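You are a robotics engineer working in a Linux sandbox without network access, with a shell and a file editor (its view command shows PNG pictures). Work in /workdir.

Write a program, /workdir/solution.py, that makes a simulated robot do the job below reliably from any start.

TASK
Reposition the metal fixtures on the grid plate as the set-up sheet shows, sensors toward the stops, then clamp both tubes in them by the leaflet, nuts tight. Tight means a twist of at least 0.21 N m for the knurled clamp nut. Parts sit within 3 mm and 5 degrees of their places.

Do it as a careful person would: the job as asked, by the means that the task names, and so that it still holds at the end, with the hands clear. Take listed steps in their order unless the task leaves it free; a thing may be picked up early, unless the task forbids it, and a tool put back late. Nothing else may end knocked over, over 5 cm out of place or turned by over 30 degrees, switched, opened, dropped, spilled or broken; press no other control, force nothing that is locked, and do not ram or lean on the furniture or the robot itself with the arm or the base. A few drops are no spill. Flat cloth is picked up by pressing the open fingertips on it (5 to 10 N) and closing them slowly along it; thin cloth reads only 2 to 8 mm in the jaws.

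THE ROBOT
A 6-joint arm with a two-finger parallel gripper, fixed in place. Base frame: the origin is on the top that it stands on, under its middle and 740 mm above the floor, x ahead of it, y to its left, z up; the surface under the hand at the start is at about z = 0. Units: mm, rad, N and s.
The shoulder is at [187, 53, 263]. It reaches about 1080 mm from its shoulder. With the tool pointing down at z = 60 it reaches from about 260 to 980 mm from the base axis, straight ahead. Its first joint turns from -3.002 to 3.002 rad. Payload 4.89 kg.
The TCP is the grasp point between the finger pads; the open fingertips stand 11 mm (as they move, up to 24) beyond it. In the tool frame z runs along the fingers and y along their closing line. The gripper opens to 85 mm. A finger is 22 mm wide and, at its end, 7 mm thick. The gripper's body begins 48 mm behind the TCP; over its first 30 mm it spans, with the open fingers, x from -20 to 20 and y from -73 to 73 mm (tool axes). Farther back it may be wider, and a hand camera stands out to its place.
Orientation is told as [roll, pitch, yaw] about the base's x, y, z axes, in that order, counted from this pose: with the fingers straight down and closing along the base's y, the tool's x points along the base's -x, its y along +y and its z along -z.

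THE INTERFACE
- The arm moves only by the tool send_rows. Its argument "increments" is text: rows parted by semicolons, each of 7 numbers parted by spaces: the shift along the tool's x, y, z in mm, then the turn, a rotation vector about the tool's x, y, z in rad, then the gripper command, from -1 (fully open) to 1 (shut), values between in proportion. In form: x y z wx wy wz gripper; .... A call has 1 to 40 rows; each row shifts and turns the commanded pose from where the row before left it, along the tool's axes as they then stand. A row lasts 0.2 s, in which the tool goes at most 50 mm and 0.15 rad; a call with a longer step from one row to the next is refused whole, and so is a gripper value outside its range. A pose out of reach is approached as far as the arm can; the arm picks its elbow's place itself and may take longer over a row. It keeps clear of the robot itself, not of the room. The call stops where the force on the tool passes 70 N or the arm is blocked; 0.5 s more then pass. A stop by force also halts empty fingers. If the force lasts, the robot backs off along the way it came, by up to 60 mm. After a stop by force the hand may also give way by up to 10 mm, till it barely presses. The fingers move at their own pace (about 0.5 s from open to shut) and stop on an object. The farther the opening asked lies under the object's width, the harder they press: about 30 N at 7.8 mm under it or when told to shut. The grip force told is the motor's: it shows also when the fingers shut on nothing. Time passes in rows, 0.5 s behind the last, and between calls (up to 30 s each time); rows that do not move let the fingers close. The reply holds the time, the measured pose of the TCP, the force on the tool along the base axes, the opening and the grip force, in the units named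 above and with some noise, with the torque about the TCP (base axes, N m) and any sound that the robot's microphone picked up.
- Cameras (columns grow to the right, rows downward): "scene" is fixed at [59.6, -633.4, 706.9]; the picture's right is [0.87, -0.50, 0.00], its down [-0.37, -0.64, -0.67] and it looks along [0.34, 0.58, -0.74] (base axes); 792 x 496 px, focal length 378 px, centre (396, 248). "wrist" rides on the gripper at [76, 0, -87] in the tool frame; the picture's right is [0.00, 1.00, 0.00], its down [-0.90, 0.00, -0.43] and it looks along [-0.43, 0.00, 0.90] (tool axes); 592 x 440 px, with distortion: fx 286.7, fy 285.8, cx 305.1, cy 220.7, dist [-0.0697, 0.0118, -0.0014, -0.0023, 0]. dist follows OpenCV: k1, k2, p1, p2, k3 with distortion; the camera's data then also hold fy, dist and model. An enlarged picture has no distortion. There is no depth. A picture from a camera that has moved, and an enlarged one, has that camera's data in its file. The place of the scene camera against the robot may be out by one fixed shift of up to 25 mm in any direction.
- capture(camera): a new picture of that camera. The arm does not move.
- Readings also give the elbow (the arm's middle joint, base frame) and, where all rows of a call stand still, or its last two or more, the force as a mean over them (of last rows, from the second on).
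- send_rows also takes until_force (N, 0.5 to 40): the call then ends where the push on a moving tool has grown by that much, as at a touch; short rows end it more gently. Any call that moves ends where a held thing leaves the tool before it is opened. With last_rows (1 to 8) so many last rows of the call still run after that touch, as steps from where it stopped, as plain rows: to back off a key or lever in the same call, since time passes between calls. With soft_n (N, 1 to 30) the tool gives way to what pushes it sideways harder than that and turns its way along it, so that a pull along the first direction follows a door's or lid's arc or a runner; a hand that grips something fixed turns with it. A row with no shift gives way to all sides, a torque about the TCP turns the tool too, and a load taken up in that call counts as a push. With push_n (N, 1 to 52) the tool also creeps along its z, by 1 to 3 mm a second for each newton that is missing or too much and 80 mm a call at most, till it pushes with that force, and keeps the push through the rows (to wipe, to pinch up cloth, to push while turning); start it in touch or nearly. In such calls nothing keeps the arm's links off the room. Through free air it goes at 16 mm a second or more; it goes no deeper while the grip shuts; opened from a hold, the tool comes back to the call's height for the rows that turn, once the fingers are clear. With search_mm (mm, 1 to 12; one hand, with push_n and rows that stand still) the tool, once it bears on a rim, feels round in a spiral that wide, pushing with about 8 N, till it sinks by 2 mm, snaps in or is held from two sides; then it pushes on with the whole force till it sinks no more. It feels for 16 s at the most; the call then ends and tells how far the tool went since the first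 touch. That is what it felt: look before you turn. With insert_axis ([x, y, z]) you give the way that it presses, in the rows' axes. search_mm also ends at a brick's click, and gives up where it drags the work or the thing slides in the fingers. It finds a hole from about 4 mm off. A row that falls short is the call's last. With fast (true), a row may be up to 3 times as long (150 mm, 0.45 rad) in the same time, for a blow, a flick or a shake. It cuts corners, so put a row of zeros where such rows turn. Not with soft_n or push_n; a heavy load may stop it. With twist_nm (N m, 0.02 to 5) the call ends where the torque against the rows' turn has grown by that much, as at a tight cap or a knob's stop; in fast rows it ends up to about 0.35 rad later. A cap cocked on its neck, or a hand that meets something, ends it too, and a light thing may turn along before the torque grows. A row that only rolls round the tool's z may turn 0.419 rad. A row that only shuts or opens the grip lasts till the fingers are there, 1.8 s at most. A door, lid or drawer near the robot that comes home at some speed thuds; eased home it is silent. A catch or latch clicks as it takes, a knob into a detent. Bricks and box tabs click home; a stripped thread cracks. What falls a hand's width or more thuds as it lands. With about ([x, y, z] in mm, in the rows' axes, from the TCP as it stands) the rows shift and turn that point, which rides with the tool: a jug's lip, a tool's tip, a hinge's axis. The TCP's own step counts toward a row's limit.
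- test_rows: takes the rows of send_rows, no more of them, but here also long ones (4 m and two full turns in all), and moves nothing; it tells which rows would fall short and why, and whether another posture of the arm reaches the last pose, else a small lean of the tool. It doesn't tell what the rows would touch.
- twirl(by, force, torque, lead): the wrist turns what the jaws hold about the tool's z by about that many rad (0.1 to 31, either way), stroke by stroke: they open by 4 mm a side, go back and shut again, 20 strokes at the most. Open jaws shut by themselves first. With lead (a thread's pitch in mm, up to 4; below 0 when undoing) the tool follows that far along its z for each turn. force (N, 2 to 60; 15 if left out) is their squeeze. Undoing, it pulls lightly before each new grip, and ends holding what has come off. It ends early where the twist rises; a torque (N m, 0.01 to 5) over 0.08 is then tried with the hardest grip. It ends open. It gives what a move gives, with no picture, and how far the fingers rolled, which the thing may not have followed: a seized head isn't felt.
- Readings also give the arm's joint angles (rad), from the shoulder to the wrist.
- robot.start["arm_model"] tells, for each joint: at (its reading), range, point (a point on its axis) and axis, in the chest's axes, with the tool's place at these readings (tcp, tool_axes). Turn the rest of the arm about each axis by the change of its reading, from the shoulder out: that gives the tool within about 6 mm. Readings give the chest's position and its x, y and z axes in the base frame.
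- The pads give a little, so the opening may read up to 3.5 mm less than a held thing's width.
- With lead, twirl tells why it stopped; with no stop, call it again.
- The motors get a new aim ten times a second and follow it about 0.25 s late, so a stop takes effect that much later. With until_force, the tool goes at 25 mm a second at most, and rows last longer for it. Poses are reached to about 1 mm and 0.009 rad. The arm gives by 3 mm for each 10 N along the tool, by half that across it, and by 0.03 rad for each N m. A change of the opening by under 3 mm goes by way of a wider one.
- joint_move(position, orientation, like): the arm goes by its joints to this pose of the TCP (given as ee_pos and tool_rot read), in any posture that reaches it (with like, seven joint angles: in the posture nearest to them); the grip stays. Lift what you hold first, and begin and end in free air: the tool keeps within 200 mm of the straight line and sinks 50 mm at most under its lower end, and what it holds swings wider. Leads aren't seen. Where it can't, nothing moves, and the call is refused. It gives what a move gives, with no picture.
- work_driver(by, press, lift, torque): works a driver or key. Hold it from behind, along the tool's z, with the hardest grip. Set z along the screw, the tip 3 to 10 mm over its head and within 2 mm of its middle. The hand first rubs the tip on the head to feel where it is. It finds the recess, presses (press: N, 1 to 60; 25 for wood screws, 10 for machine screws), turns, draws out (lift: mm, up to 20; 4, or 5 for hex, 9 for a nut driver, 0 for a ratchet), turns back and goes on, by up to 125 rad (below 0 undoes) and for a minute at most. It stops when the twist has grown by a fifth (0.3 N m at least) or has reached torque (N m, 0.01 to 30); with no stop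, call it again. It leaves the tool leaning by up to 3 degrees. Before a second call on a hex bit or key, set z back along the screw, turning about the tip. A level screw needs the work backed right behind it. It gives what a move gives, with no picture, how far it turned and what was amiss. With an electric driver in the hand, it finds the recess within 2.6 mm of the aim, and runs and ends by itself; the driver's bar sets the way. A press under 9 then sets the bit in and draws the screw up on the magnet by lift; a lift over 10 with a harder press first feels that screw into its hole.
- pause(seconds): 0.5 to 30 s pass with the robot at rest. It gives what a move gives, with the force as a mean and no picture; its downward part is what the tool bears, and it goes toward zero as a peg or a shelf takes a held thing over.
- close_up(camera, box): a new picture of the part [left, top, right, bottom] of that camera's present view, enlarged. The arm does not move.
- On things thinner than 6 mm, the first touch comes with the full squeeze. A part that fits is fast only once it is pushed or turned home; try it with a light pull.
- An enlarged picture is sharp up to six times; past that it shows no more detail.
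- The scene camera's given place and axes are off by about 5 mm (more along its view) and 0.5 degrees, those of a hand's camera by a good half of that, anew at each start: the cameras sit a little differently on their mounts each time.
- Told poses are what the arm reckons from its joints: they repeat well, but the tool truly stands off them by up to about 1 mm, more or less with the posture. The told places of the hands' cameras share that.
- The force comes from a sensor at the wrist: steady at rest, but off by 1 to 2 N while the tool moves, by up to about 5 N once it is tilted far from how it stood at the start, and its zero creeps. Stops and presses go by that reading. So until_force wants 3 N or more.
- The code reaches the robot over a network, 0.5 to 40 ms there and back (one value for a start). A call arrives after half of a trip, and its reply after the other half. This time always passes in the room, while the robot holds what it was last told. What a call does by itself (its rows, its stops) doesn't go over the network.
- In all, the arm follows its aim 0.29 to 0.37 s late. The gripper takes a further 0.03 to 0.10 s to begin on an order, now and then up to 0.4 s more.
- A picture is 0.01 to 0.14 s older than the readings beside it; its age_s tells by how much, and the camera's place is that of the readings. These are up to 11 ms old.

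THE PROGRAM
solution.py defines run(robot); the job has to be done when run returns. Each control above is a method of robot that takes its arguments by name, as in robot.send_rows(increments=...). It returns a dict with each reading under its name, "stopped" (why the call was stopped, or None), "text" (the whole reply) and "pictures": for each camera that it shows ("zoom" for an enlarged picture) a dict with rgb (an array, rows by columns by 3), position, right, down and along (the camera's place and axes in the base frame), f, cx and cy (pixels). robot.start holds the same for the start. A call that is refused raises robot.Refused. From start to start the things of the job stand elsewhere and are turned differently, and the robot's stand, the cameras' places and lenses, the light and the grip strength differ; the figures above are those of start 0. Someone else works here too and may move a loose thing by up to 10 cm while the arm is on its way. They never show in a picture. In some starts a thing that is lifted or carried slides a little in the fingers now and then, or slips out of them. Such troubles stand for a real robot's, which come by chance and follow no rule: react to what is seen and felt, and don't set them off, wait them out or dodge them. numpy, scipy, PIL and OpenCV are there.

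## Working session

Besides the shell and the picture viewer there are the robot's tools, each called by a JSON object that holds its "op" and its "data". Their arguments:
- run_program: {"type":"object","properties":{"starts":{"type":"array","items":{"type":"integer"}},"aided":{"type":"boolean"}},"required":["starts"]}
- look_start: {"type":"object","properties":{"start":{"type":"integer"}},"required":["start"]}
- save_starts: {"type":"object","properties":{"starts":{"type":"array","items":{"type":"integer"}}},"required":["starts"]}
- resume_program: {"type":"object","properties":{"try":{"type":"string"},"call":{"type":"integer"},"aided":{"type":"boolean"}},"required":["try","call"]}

Start 0 reads:
t: 0.0
ee_pos: [348.9, -347.3, 384.8]
tool_rot: [-0.001, 0.001, 0.002]
contact_force: [0.0, 0.0, 0.0]
wrist_torque: [0.0, 0.0, 0.0]
width: 85.0
finger_force: 0.1
joint angles: [-1.178, -0.134, 0.0, 1.852, 1.719, 1.573, -1.18]
elbow: [45.0, 54.8, 684.0]
chest position: [0.1, 0.0, 262.8]
chest axes: [[1.0, 0.0, 0.0], [0.0, 1.0, 0.0], [0.0, 0.0, 1.0]]
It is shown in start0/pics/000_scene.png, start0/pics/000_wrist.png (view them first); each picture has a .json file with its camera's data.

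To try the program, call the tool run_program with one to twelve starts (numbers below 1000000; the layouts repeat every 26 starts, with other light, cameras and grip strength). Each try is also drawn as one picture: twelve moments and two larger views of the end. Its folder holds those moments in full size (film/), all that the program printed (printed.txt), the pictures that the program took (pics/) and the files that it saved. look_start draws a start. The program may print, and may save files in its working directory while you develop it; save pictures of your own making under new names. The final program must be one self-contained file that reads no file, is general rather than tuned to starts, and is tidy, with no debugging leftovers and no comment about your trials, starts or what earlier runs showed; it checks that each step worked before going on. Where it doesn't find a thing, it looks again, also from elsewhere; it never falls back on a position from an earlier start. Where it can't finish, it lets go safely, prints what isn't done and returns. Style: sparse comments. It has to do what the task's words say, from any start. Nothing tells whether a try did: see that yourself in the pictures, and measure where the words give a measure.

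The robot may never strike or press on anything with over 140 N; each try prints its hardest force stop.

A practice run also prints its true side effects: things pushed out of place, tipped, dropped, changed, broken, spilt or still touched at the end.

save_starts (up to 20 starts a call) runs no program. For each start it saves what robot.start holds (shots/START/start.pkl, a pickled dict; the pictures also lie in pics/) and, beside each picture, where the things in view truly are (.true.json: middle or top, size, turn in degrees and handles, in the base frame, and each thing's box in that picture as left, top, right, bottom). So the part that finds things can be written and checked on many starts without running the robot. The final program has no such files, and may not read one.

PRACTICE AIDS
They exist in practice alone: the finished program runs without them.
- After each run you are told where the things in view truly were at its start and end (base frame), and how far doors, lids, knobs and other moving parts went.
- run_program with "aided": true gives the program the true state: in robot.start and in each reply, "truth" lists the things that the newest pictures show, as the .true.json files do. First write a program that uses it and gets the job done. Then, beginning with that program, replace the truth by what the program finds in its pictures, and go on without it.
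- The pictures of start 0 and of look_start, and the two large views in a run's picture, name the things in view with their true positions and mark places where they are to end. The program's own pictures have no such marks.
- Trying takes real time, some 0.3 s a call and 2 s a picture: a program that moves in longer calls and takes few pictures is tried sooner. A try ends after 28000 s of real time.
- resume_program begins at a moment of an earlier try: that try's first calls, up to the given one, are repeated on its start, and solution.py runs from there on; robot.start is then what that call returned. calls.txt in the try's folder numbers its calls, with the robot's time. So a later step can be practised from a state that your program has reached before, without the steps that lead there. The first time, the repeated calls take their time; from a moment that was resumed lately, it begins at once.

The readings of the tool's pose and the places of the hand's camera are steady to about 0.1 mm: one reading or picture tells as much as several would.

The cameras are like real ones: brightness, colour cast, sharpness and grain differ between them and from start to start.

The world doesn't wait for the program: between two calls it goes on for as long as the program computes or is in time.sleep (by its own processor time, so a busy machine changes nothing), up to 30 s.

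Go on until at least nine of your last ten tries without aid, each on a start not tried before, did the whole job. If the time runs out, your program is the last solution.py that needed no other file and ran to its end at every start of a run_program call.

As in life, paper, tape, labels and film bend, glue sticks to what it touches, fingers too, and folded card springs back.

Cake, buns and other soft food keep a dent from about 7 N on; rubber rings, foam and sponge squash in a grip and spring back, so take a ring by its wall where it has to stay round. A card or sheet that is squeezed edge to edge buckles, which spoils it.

```bash
cd /workdir && ls -laR . | head -50 && cat start0/pics/*.json; nproc; free -g; python3 -c "import cv2, scipy, numpy; print(cv2.__version__, scipy.__version__, numpy.__version__)"
```

```text
.:
total 16
drwxr-xr-x  4 agent agent 4096 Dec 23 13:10 .
drwxr-xr-x 22 root  root  4096 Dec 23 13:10 ..
drwxr-xr-x  2 agent agent 4096 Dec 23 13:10 pics
drwxr-xr-x  3 agent agent 4096 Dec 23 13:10 start0

./pics:
total 8
drwxr-xr-x 2 agent agent 4096 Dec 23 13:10 .
drwxr-xr-x 4 agent agent 4096 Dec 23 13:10 ..

./start0:
total 12
drwxr-xr-x 3 agent agent 4096 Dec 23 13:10 .
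drwxr-xr-x 4 agent agent 4096 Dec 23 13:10 ..
drwxr-xr-x 2 agent agent 4096 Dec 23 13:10 pics

./start0/pics:
total 812
drwxr-xr-x 2 agent agent   4096 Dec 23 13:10 .
drwxr-xr-x 3 agent agent   4096 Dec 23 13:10 ..
-rw-r--r-- 1 agent agent    194 Jan  1  1970 000_scene.json
-rw-r--r-- 1 agent agent 496390 Jan  1  1970 000_scene.png
-rw-r--r-- 1 agent agent    275 Jan  1  1970 000_wrist.json
-rw-r--r-- 1 agent agent 313748 Jan  1  1970 000_wrist.png
{"position": [59.6, -633.4, 706.9], "right": [0.8655, -0.501, 0.0], "down": [-0.3715, -0.6418, -0.6709], "along": [0.3361, 0.5806, -0.7416], "f": 378.2, "cx": 396.0, "cy": 248.0, "age_s": 0.075}{"position": [271.8, -346.6, 472.5], "right": [-0.0012, 1.0, -0.0021], "down": [0.9031, 0.0019, 0.4295], "along": [0.4295, -0.0013, -0.9031], "f": 286.7, "cx": 305.1, "cy": 220.7, "fy": 285.8, "dist": [-0.0697, 0.0118, -0.0014, -0.0023, 0], "model": "radial", "age_s": 0.043}2
               total        used        free      shared  buff/cache   available
Mem:               3           0           3           0           0           3
Swap:              0           0           0
4.12.0 1.16.1 2.3.5
```

View /workdir/start0/pics/000_scene.png

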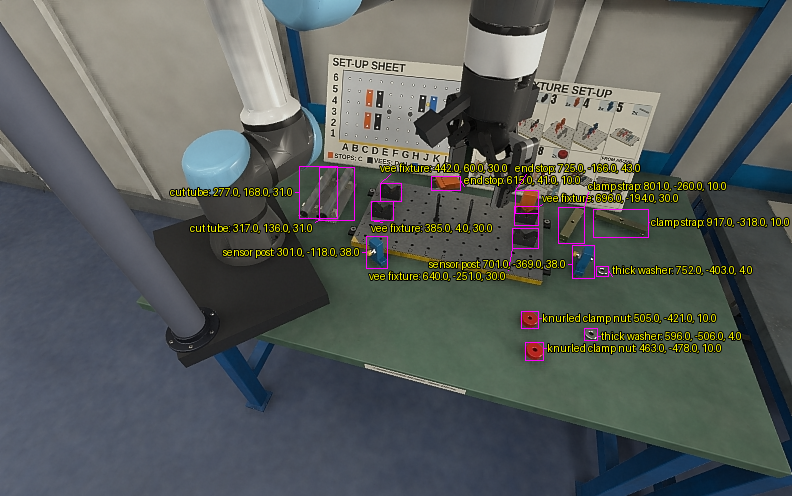

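View /workdir/start0/pics/000_wrist.png

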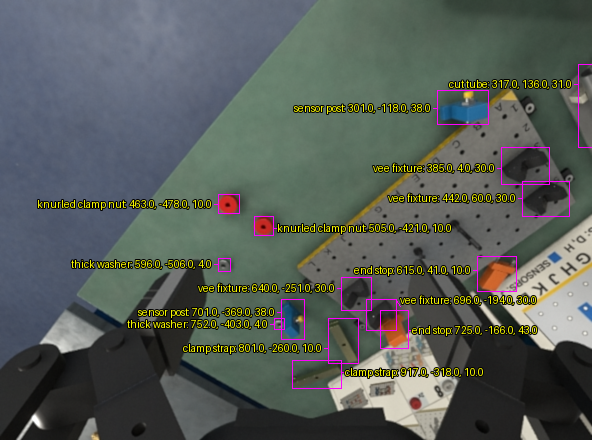

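{"op": "save_starts", "data": {"starts": [0,1,2,3,4,5,6,7,8,9,10,11,12]}}

```text
shots/0: start.pkl, pics/000_scene.true.json, pics/000_wrist.true.json
shots/1: start.pkl, pics/000_scene.true.json, pics/000_wrist.true.json
shots/2: start.pkl, pics/000_scene.true.json, pics/000_wrist.true.json
shots/3: start.pkl, pics/000_scene.true.json, pics/000_wrist.true.json
shots/4: start.pkl, pics/000_scene.true.json, pics/000_wrist.true.json
shots/5: start.pkl, pics/000_scene.true.json, pics/000_wrist.true.json
shots/6: start.pkl, pics/000_scene.true.json, pics/000_wrist.true.json
shots/7: start.pkl, pics/000_scene.true.json, pics/000_wrist.true.json
shots/8: start.pkl, pics/000_scene.true.json, pics/000_wrist.true.json
shots/9: start.pkl, pics/000_scene.true.json, pics/000_wrist.true.json
shots/10: start.pkl, pics/000_scene.true.json, pics/000_wrist.true.json
shots/11: start.pkl, pics/000_scene.true.json, pics/000_wrist.true.json
shots/12: start.pkl, pics/000_scene.true.json, pics/000_wrist.true.json
```

```bash
cd /workdir && ls -R shots | head -30; cat shots/0/pics/*.true.json; python3 -c "
import pickle
d=pickle.load(open('shots/0/start.pkl','rb'))
for k,v in d.items():
    if k!='pictures': print(k,v)
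for c,p in d['pictures'].items():
    print(c,{k:v for k,v in p.items() if k!='rgb'})
"
```

```text
shots:
0
1
10
11
12
2
3
4
5
6
7
8
9

shots/0:
pics
start.pkl

shots/0/pics:
000_scene.json
000_scene.png
000_scene.true.json
000_wrist.json
000_wrist.png
000_wrist.true.json

shots/1:
pics
start.pkl
{"time_s": 0.0, "things": [{"name": "vee fixture", "centre": [385.0, 4.0, 30.0], "size": [20.0, 52.0, 49.0], "yaw": -135.0, "tilt": 0, "foot_top_z": [5.0, 54.0], "box": [371, 201, 393, 220]}, {"name": "vee fixture", "centre": [640.0, -251.0, 30.0], "size": [20.0, 52.0, 49.0], "yaw": -135.0, "tilt": 0, "foot_top_z": [5.0, 54.0], "box": [512, 228, 538, 248]}, {"name": "vee fixture", "centre": [442.0, 60.0, 30.0], "size": [20.0, 52.0, 49.0], "yaw": -135.0, "tilt": 0, "foot_top_z": [5.0, 54.0], "box": [380, 183, 401, 201]}, {"name": "vee fixture", "centre": [696.0, -194.0, 30.0], "size": [20.0, 52.0, 49.0], "yaw": -135.0, "tilt": 0, "foot_top_z": [5.0, 54.0], "box": [514, 206, 538, 225]}, {"name": "end stop", "centre": [615.0, 41.0, 10.0], "size": [20.0, 52.0, 75.0], "yaw": -17.0, "tilt": 90, "foot_top_z": [0.0, 20.0], "box": [431, 176, 460, 190]}, {"name": "end stop", "centre": [725.0, -166.0, 43.0], "size": [20.0, 52.0, 75.0], "yaw": -135.0, "tilt": 0, "foot_top_z": [5.0, 80.0], "box": [515, 190, 538, 213]}, {"name": "sensor post", "centre": [301.0, -118.0, 38.0], "size": [42.0, 52.0, 75.0], "yaw": 14.0, "tilt": 0, "foot_top_z": [0.0, 75.0], "box": [366, 236, 387, 268]}, {"name": "sensor post", "centre": [701.0, -369.0, 38.0], "size": [42.0, 52.0, 75.0], "yaw": -54.0, "tilt": 0, "foot_top_z": [0.0, 75.0], "box": [572, 245, 594, 278]}, {"name": "cut tube", "centre": [277.0, 168.0, 31.0], "size": [200.0, 25.0, 25.0], "yaw": 45.0, "tilt": 0, "foot_top_z": [18.0, 43.0], "box": [299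, 166, 337, 218]}, {"name": "cut tube", "centre": [317.0, 136.0, 31.0], "size": [200.0, 25.0, 25.0], "yaw": 45.0, "tilt": 0, "foot_top_z": [18.0, 43.0], "box": [319, 167, 354, 220]}, {"name": "clamp strap", "centre": [801.0, -260.0, 10.0], "size": [22.0, 124.0, 20.0], "yaw": 114.0, "tilt": 0, "foot_top_z": [0.0, 20.0], "box": [558, 207, 584, 243]}, {"name": "thick washer", "centre": [752.0, -403.0, 4.0], "size": [24.0, 24.0, 8.0], "yaw": 40.0, "tilt": 0, "foot_top_z": [0.0, 8.0], "box": [596, 266, 608, 276]}, {"name": "clamp strap", "centre": [917.0, -318.0, 10.0], "size": [22.0, 124.0, 20.0], "yaw": 29.0, "tilt": 0, "foot_top_z": [0.0, 20.0], "box": [593, 209, 648, 237]}, {"name": "thick washer", "centre": [596.0, -506.0, 4.0], "size": [24.0, 24.0, 8.0], "yaw": -12.0, "tilt": 0, "foot_top_z": [0.0, 8.0], "box": [584, 328, 597, 340]}, {"name": "knurled clamp nut", "centre": [505.0, -421.0, 10.0], "size": [32.0, 30.0, 20.0], "yaw": -144.0, "tilt": 0, "foot_top_z": [0.0, 20.0], "box": [521, 311, 538, 328]}, {"name": "knurled clamp nut", "centre": [463.0, -478.0, 10.0], "size": [32.0, 30.0, 20.0], "yaw": -22.0, "tilt": 0, "foot_top_z": [0.0, 20.0], "box": [525, 342, 543, 360]}]}{"time_s": 0.0, "things": [{"name": "vee fixture", "centre": [385.0, 4.0, 30.0], "size": [20.0, 52.0, 49.0], "yaw": -135.0, "tilt": 0, "foot_top_z": [5.0, 54.0], "box": [501, 147, 549, 184]}, {"name": "vee fixture", "centre": [640.0, -251.0, 30.0], "size": [20.0, 52.0, 49.0], "yaw": -135.0, "tilt": 0, "foot_top_z": [5.0, 54.0], "box": [341, 277, 371, 310]}, {"name": "vee fixture", "centre": [442.0, 60.0, 30.0], "size": [20.0, 52.0, 49.0], "yaw": -135.0, "tilt": 0, "foot_top_z": [5.0, 54.0], "box": [522, 181, 569, 216]}, {"name": "vee fixture", "centre": [696.0, -194.0, 30.0], "size": [20.0, 52.0, 49.0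], "yaw": -135.0, "tilt": 0, "foot_top_z": [5.0, 54.0], "box": [366, 299, 396, 330]}, {"name": "end stop", "centre": [615.0, 41.0, 10.0], "size": [20.0, 52.0, 75.0], "yaw": -17.0, "tilt": 90, "foot_top_z": [0.0, 20.0], "box": [477, 256, 516, 291]}, {"name": "end stop", "centre": [725.0, -166.0, 43.0], "size": [20.0, 52.0, 75.0], "yaw": -135.0, "tilt": 0, "foot_top_z": [5.0, 80.0], "box": [380, 310, 408, 348]}, {"name": "sensor post", "centre": [301.0, -118.0, 38.0], "size": [42.0, 52.0, 75.0], "yaw": 14.0, "tilt": 0, "foot_top_z": [0.0, 75.0], "box": [437, 90, 488, 124]}, {"name": "sensor post", "centre": [701.0, -369.0, 38.0], "size": [42.0, 52.0, 75.0], "yaw": -54.0, "tilt": 0, "foot_top_z": [0.0, 75.0], "box": [281, 299, 304, 339]}, {"name": "cut tube", "centre": [277.0, 168.0, 31.0], "size": [200.0, 25.0, 25.0], "yaw": 45.0, "tilt": 0, "foot_top_z": [18.0, 43.0]}, {"name": "cut tube", "centre": [317.0, 136.0, 31.0], "size": [200.0, 25.0, 25.0], "yaw": 45.0, "tilt": 0, "foot_top_z": [18.0, 43.0], "box": [578, 64, 611, 147]}, {"name": "clamp strap", "centre": [801.0, -260.0, 10.0], "size": [22.0, 124.0, 20.0], "yaw": 114.0, "tilt": 0, "foot_top_z": [0.0, 20.0], "box": [328, 318, 358, 363]}, {"name": "thick washer", "centre": [752.0, -403.0, 4.0], "size": [24.0, 24.0, 8.0], "yaw": 40.0, "tilt": 0, "foot_top_z": [0.0, 8.0], "box": [274, 318, 284, 329]}, {"name": "clamp strap", "centre": [917.0, -318.0, 10.0], "size": [22.0, 124.0, 20.0], "yaw": 29.0, "tilt": 0, "foot_top_z": [0.0, 20.0], "box": [292, 360, 341, 388]}, {"name": "thick washer", "centre": [596.0, -506.0, 4.0], "size": [24.0, 24.0, 8.0], "yaw": -12.0, "tilt": 0, "foot_top_z": [0.0, 8.0], "box": [218, 258, 230, 271]}, {"name": "knurled clamp nut", "centre": [505.0, -421.0, 10.0], "size": [32.0, 30.0, 20.0], "yaw":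 -144.0, "tilt": 0, "foot_top_z": [0.0, 20.0], "box": [254, 216, 273, 235]}, {"name": "knurled clamp nut", "centre": [463.0, -478.0, 10.0], "size": [32.0, 30.0, 20.0], "yaw": -22.0, "tilt": 0, "foot_top_z": [0.0, 20.0], "box": [218, 194, 239, 213]}]}stopped None
text t: 0.0
ee_pos: [348.9, -347.3, 384.8]
tool_rot: [-0.001, 0.001, 0.002]
contact_force: [0.0, 0.0, 0.0]
wrist_torque: [0.0, 0.0, 0.0]
width: 85.0
finger_force: 0.1
joint angles: [-1.178, -0.134, 0.0, 1.852, 1.719, 1.573, -1.18]
elbow: [45.0, 54.8, 684.0]
chest position: [0.1, 0.0, 262.8]
chest axes: [[1.0, 0.0, 0.0], [0.0, 1.0, 0.0], [0.0, 0.0, 1.0]]
t 0.0
ee_pos [348.9, -347.3, 384.8]
tool_rot [-0.001, 0.001, 0.002]
contact_force [0.0, 0.0, 0.0]
wrist_torque [0.0, 0.0, 0.0]
width 85.0
finger_force 0.1
joint angles [-1.178, -0.134, 0.0, 1.852, 1.719, 1.573, -1.18]
elbow [45.0, 54.8, 684.0]
chest position [0.1, 0.0, 262.8]
chest axes [[1.0, 0.0, 0.0], [0.0, 1.0, 0.0], [0.0, 0.0, 1.0]]
arm_model {'at': [-1.17757, -0.13387, 0.0, 1.85179, 1.7195, 1.57324, -1.17932], 'range': [[-2.96706, 2.96706], [-1.65806, 1.95477], [0.0, 0.0], [0.03491, 2.86234], [-1.15192, 4.76475], [-2.96706, 2.96706], [-3.05433, 3.05433]], 'point': [[60.0, 0.0, 0.0], [187.5, 52.9, 0.0], [187.5, 52.9, 0.0], [44.7, 55.1, 421.2], [193.3, -303.1, 363.7], [310.6, -254.4, 363.7], [348.8, -347.0, 263.9]], 'axis': [[0.0, 0.0, 1.0], [0.9237, 0.3832, 0.0], [0.0, 0.0, 0.0], [0.9237, 0.3832, 0.0], [-0.9237, -0.3832, 0.0], [-0.3832, 0.9237, -0.0016], [-0.0016, -0.0024, -1.0]], 'slides': [False, False, False, False, False, False, False], 'tcp': [348.6, -347.4, 121.9], 'tool_axes': [[-1.0, -0.0019, 0.0016], [-0.0019, 1.0, -0.0024], [-0.0016, -0.0024, -1.0]]}
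scene {'position': array([  59.6, -633.4,  706.9]), 'right': array([ 0.8655, -0.501 ,  0.    ]), 'down': array([-0.3715, -0.6418, -0.6709]), 'along': array([ 0.3361,  0.5806, -0.7416]), 'f': 378.2, 'cx': 396.0, 'cy': 248.0, 'age_s': 0.075}
wrist {'position': array([ 271.8, -346.6,  472.5]), 'right': array([-0.0012,  1.    , -0.0021]), 'down': array([0.9031, 0.0019, 0.4295]), 'along': array([ 0.4295, -0.0013, -0.9031]), 'f': 286.7, 'cx': 305.1, 'cy': 220.7, 'fy': 285.8, 'dist': array([-0.0697,  0.0118, -0.0014, -0.0023,  0.    ]), 'model': 'radial', 'age_s': 0.043}
```

{"op": "save_starts", "data": {"starts": [13,14,15,16,17,18,19,20,21,22,23,24,25]}}

```text
shots/13: start.pkl, pics/000_scene.true.json, pics/000_wrist.true.json
shots/14: start.pkl, pics/000_scene.true.json, pics/000_wrist.true.json
shots/15: start.pkl, pics/000_scene.true.json, pics/000_wrist.true.json
shots/16: start.pkl, pics/000_scene.true.json, pics/000_wrist.true.json
shots/17: start.pkl, pics/000_scene.true.json, pics/000_wrist.true.json
shots/18: start.pkl, pics/000_scene.true.json, pics/000_wrist.true.json
shots/19: start.pkl, pics/000_scene.true.json, pics/000_wrist.true.json
shots/20: start.pkl, pics/000_scene.true.json, pics/000_wrist.true.json
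shots/21: start.pkl, pics/000_scene.true.json, pics/000_wrist.true.json
shots/22: start.pkl, pics/000_scene.true.json, pics/000_wrist.true.json
shots/23: start.pkl, pics/000_scene.true.json, pics/000_wrist.true.json
shots/24: start.pkl, pics/000_scene.true.json, pics/000_wrist.true.json
shots/25: start.pkl, pics/000_scene.true.json, pics/000_wrist.true.json
```

```bash
cd /workdir && mkdir -p tmp && python3 -c "
import pickle, numpy as np, cv2
for k in range(0,26,6):
    ims=[]
    for s in range(k,min(k+6,26)):
        d=pickle.load(open(f'shots/{s}/start.pkl','rb'))
        a=d['pictures']['scene']['rgb'][:,:,::-1].copy()
        print(s,a.shape,d['pictures']['wrist']['rgb'].shape,d['ee_pos'],d['tool_rot'],d['pictures']['scene']['position'],d['pictures']['scene']['f'],d['pictures']['wrist']['f'],d['chest position'], d['joint angles'])
        a=cv2.resize(a,(792,496))
        cv2.putText(a,str(s),(10,30),0,1,(0,255,255),2)
        ims.append(a)
    while len(ims)<6: ims.append(np.zeros_like(ims[0]))
    cv2.imwrite(f'tmp/m{k}.png',np.vstack([np.hstack(ims[i:i+2]) for i in (0,2,4)]))
"
```

```text
0 (496, 792, 3) (440, 592, 3) [348.9, -347.3, 384.8] [-0.001, 0.001, 0.002] [  59.6 -633.4  706.9] 378.2 286.7 [0.1, 0.0, 262.8] [-1.178, -0.134, 0.0, 1.852, 1.719, 1.573, -1.18]
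1 (496, 792, 3) (440, 592, 3) [401.0, -389.1, 328.0] [-0.002, 0.0, 0.0] [225.3 477.5 551.3] 404.4 286.7 [-0.2, 0.1, 262.9] [-1.114, 0.059, 0.0, 1.813, 1.874, 1.571, -1.114]
2 (496, 792, 3) (440, 592, 3) [240.5, -386.7, 354.1] [0.0, 0.0, 0.0] [ 395.  -647.1  700.1] 319.5 286.7 [-0.1, 0.1, 262.9] [-1.454, -0.183, 0.0, 1.972, 1.789, 1.571, -1.454]
3 (496, 792, 3) (440, 592, 3) [409.3, -377.1, 363.7] [0.0, 0.0, 0.0] [  72.7 -494.6  551.5] 367.0 286.7 [0.1, -0.0, 262.8] [-1.087, 0.031, 0.0, 1.751, 1.782, 1.571, -1.087]
4 (496, 792, 3) (440, 592, 3) [277.8, -467.5, 298.4] [0.0, 0.002, 0.0] [ 408.7 -635.8  544.8] 313.4 286.7 [-0.0, -0.1, 263.0] [-1.398, 0.08, 0.0, 1.873, 1.953, 1.573, -1.398]
5 (496, 792, 3) (440, 592, 3) [-34.3, -547.3, 313.5] [0.0, 0.0, 0.002] [ 392.6 -494.4  701. ] 273.4 286.7 [0.1, -0.0, 263.1] [-1.986, 0.161, 0.0, 1.74, 1.901, 1.571, -1.986]
6 (496, 792, 3) (440, 592, 3) [187.3, -513.5, 339.1] [0.0, -0.002, 0.0] [ 394.7 -646.8  700.1] 316.7 286.7 [-0.0, 0.1, 263.1] [-1.585, 0.08, 0.0, 1.763, 1.843, 1.569, -1.585]
7 (496, 792, 3) (440, 592, 3) [537.2, -238.8, 299.6] [0.0, 0.0, 0.002] [  65.5 -646.3  544.4] 265.4 286.7 [-0.1, 0.1, 263.2] [-0.717, 0.12, 0.0, 1.824, 1.946, 1.571, -0.719]
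8 (496, 792, 3) (440, 592, 3) [504.2, -112.9, 309.0] [0.0, -0.002, 0.004] [  69.6 -639.7  710.1] 354.7 286.7 [-0.1, -0.1, 263.0] [-0.546, -0.07, 0.0, 1.995, 1.927, 1.571, -0.55]
9 (496, 792, 3) (440, 592, 3) [593.8, 208.6, 298.8] [0.0, 0.0, 0.0] [ 395.8 -629.5  548.6] 294.1 286.7 [-0.0, -0.0, 262.9] [0.136, 0.213, 0.0, 1.716, 1.929, 1.571, 0.136]
10 (496, 792, 3) (440, 592, 3) [533.6, 23.4, 352.9] [0.0, 0.0, 0.0] [ 399.5 -488.7  701.8] 265.4 286.7 [0.0, -0.0, 263.1] [-0.237, -0.061, 0.0, 1.871, 1.808, 1.571, -0.237]
11 (496, 792, 3) (440, 592, 3) [435.6, -428.5, 344.0] [0.0, 0.0, 0.002] [  70.  -487.1  552.3] 336.2 286.7 [-0.2, 0.0, 262.9] [-1.087, 0.175, 0.0, 1.644, 1.819, 1.571, -1.089]
12 (496, 792, 3) (440, 592, 3) [128.1, -544.5, 359.8] [0.0, 0.0, 0.0] [ 215.  -644.9  540.4] 265.4 286.7 [0.1, -0.1, 262.9] [-1.693, 0.117, 0.0, 1.669, 1.784, 1.571, -1.693]
13 (496, 792, 3) (440, 592, 3) [431.7, 73.5, 376.7] [0.0, 0.0, 0.0] [  67.3 -486.5  709.8] 371.7 286.7 [0.1, 0.0, 262.9] [-0.168, -0.323, 0.0, 2.014, 1.691, 1.571, -0.166]
14 (496, 792, 3) (440, 592, 3) [102.0, -529.1, 337.5] [0.0, 0.0, 0.002] [ 398.6 -498.5  699.6] 343.4 286.7 [0.0, 0.1, 262.9] [-1.747, 0.086, 0.0, 1.763, 1.848, 1.571, -1.749]
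15 (496, 792, 3) (440, 592, 3) [239.2, -450.2, 321.6] [0.0, 0.0, 0.0] [ 396.9 -499.1  699.6] 286.8 286.7 [0.1, 0.1, 263.0] [-1.471, -0.014, 0.0, 1.908, 1.894, 1.571, -1.473]
16 (496, 792, 3) (440, 592, 3) [242.6, -363.5, 325.2] [0.0, 0.0, 0.0] [ 397.8 -492.1  700.7] 335.4 286.7 [0.0, -0.1, 263.0] [-1.44, -0.218, 0.0, 2.075, 1.857, 1.571, -1.44]
17 (496, 792, 3) (440, 592, 3) [624.9, -131.9, 360.6] [0.0, 0.0, 0.002] [ 53.8 475.5 553.8] 385.2 286.7 [0.1, 0.1, 263.0] [-0.463, 0.19, 0.0, 1.581, 1.772, 1.571, -0.464]
18 (496, 792, 3) (440, 592, 3) [489.5, 109.2, 318.3] [-0.002, -0.002, 0.002] [ 235.5 -485.4  548.9] 365.0 286.7 [0.2, 0.0, 263.1] [-0.058, -0.117, 0.0, 2.012, 1.897, 1.573, -0.059]
19 (496, 792, 3) (440, 592, 3) [398.4, -251.2, 331.0] [0.0, 0.0, 0.0] [  62.9 -501.2  702.6] 355.6 286.7 [0.0, 0.0, 263.2] [-0.963, -0.183, 0.0, 2.032, 1.85, 1.571, -0.963]
20 (496, 792, 3) (440, 592, 3) [505.8, 37.1, 366.0] [0.0, 0.0, 0.0] [ 235.  -487.4  707.2] 406.7 286.7 [-0.0, -0.1, 262.9] [-0.222, -0.136, 0.0, 1.902, 1.766, 1.571, -0.222]
21 (496, 792, 3) (440, 592, 3) [138.5, -492.5, 364.2] [0.0, 0.0, 0.0] [ 390.2 -644.4  541.9] 265.4 286.7 [0.1, 0.1, 263.1] [-1.686, -0.007, 0.0, 1.789, 1.782, 1.571, -1.686]
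22 (496, 792, 3) (440, 592, 3) [113.2, -422.7, 324.7] [0.0, 0.0, 0.0] [ 223.2 -643.6  540.4] 283.3 286.7 [-0.1, 0.0, 263.0] [-1.766, -0.166, 0.0, 2.037, 1.871, 1.571, -1.766]
23 (496, 792, 3) (440, 592, 3) [565.6, -13.8, 314.3] [0.0, 0.0, 0.0] [ 72.7 637.1 556.5] 316.2 286.7 [-0.1, 0.0, 262.8] [-0.295, 0.044, 0.0, 1.869, 1.913, 1.571, -0.297]
24 (496, 792, 3) (440, 592, 3) [572.2, 96.9, 328.0] [0.002, 0.0, 0.002] [ 402.1 -485.5  703.5] 327.8 286.7 [-0.1, -0.0, 263.0] [-0.075, 0.07, 0.0, 1.805, 1.873, 1.569, -0.075]
25 (496, 792, 3) (440, 592, 3) [556.2, -260.1, 289.4] [0.0, 0.0, 0.0] [213.3 481.5 707.5] 340.9 286.7 [0.1, 0.1, 263.0] [-0.724, 0.192, 0.0, 1.768, 1.96, 1.571, -0.724]
```

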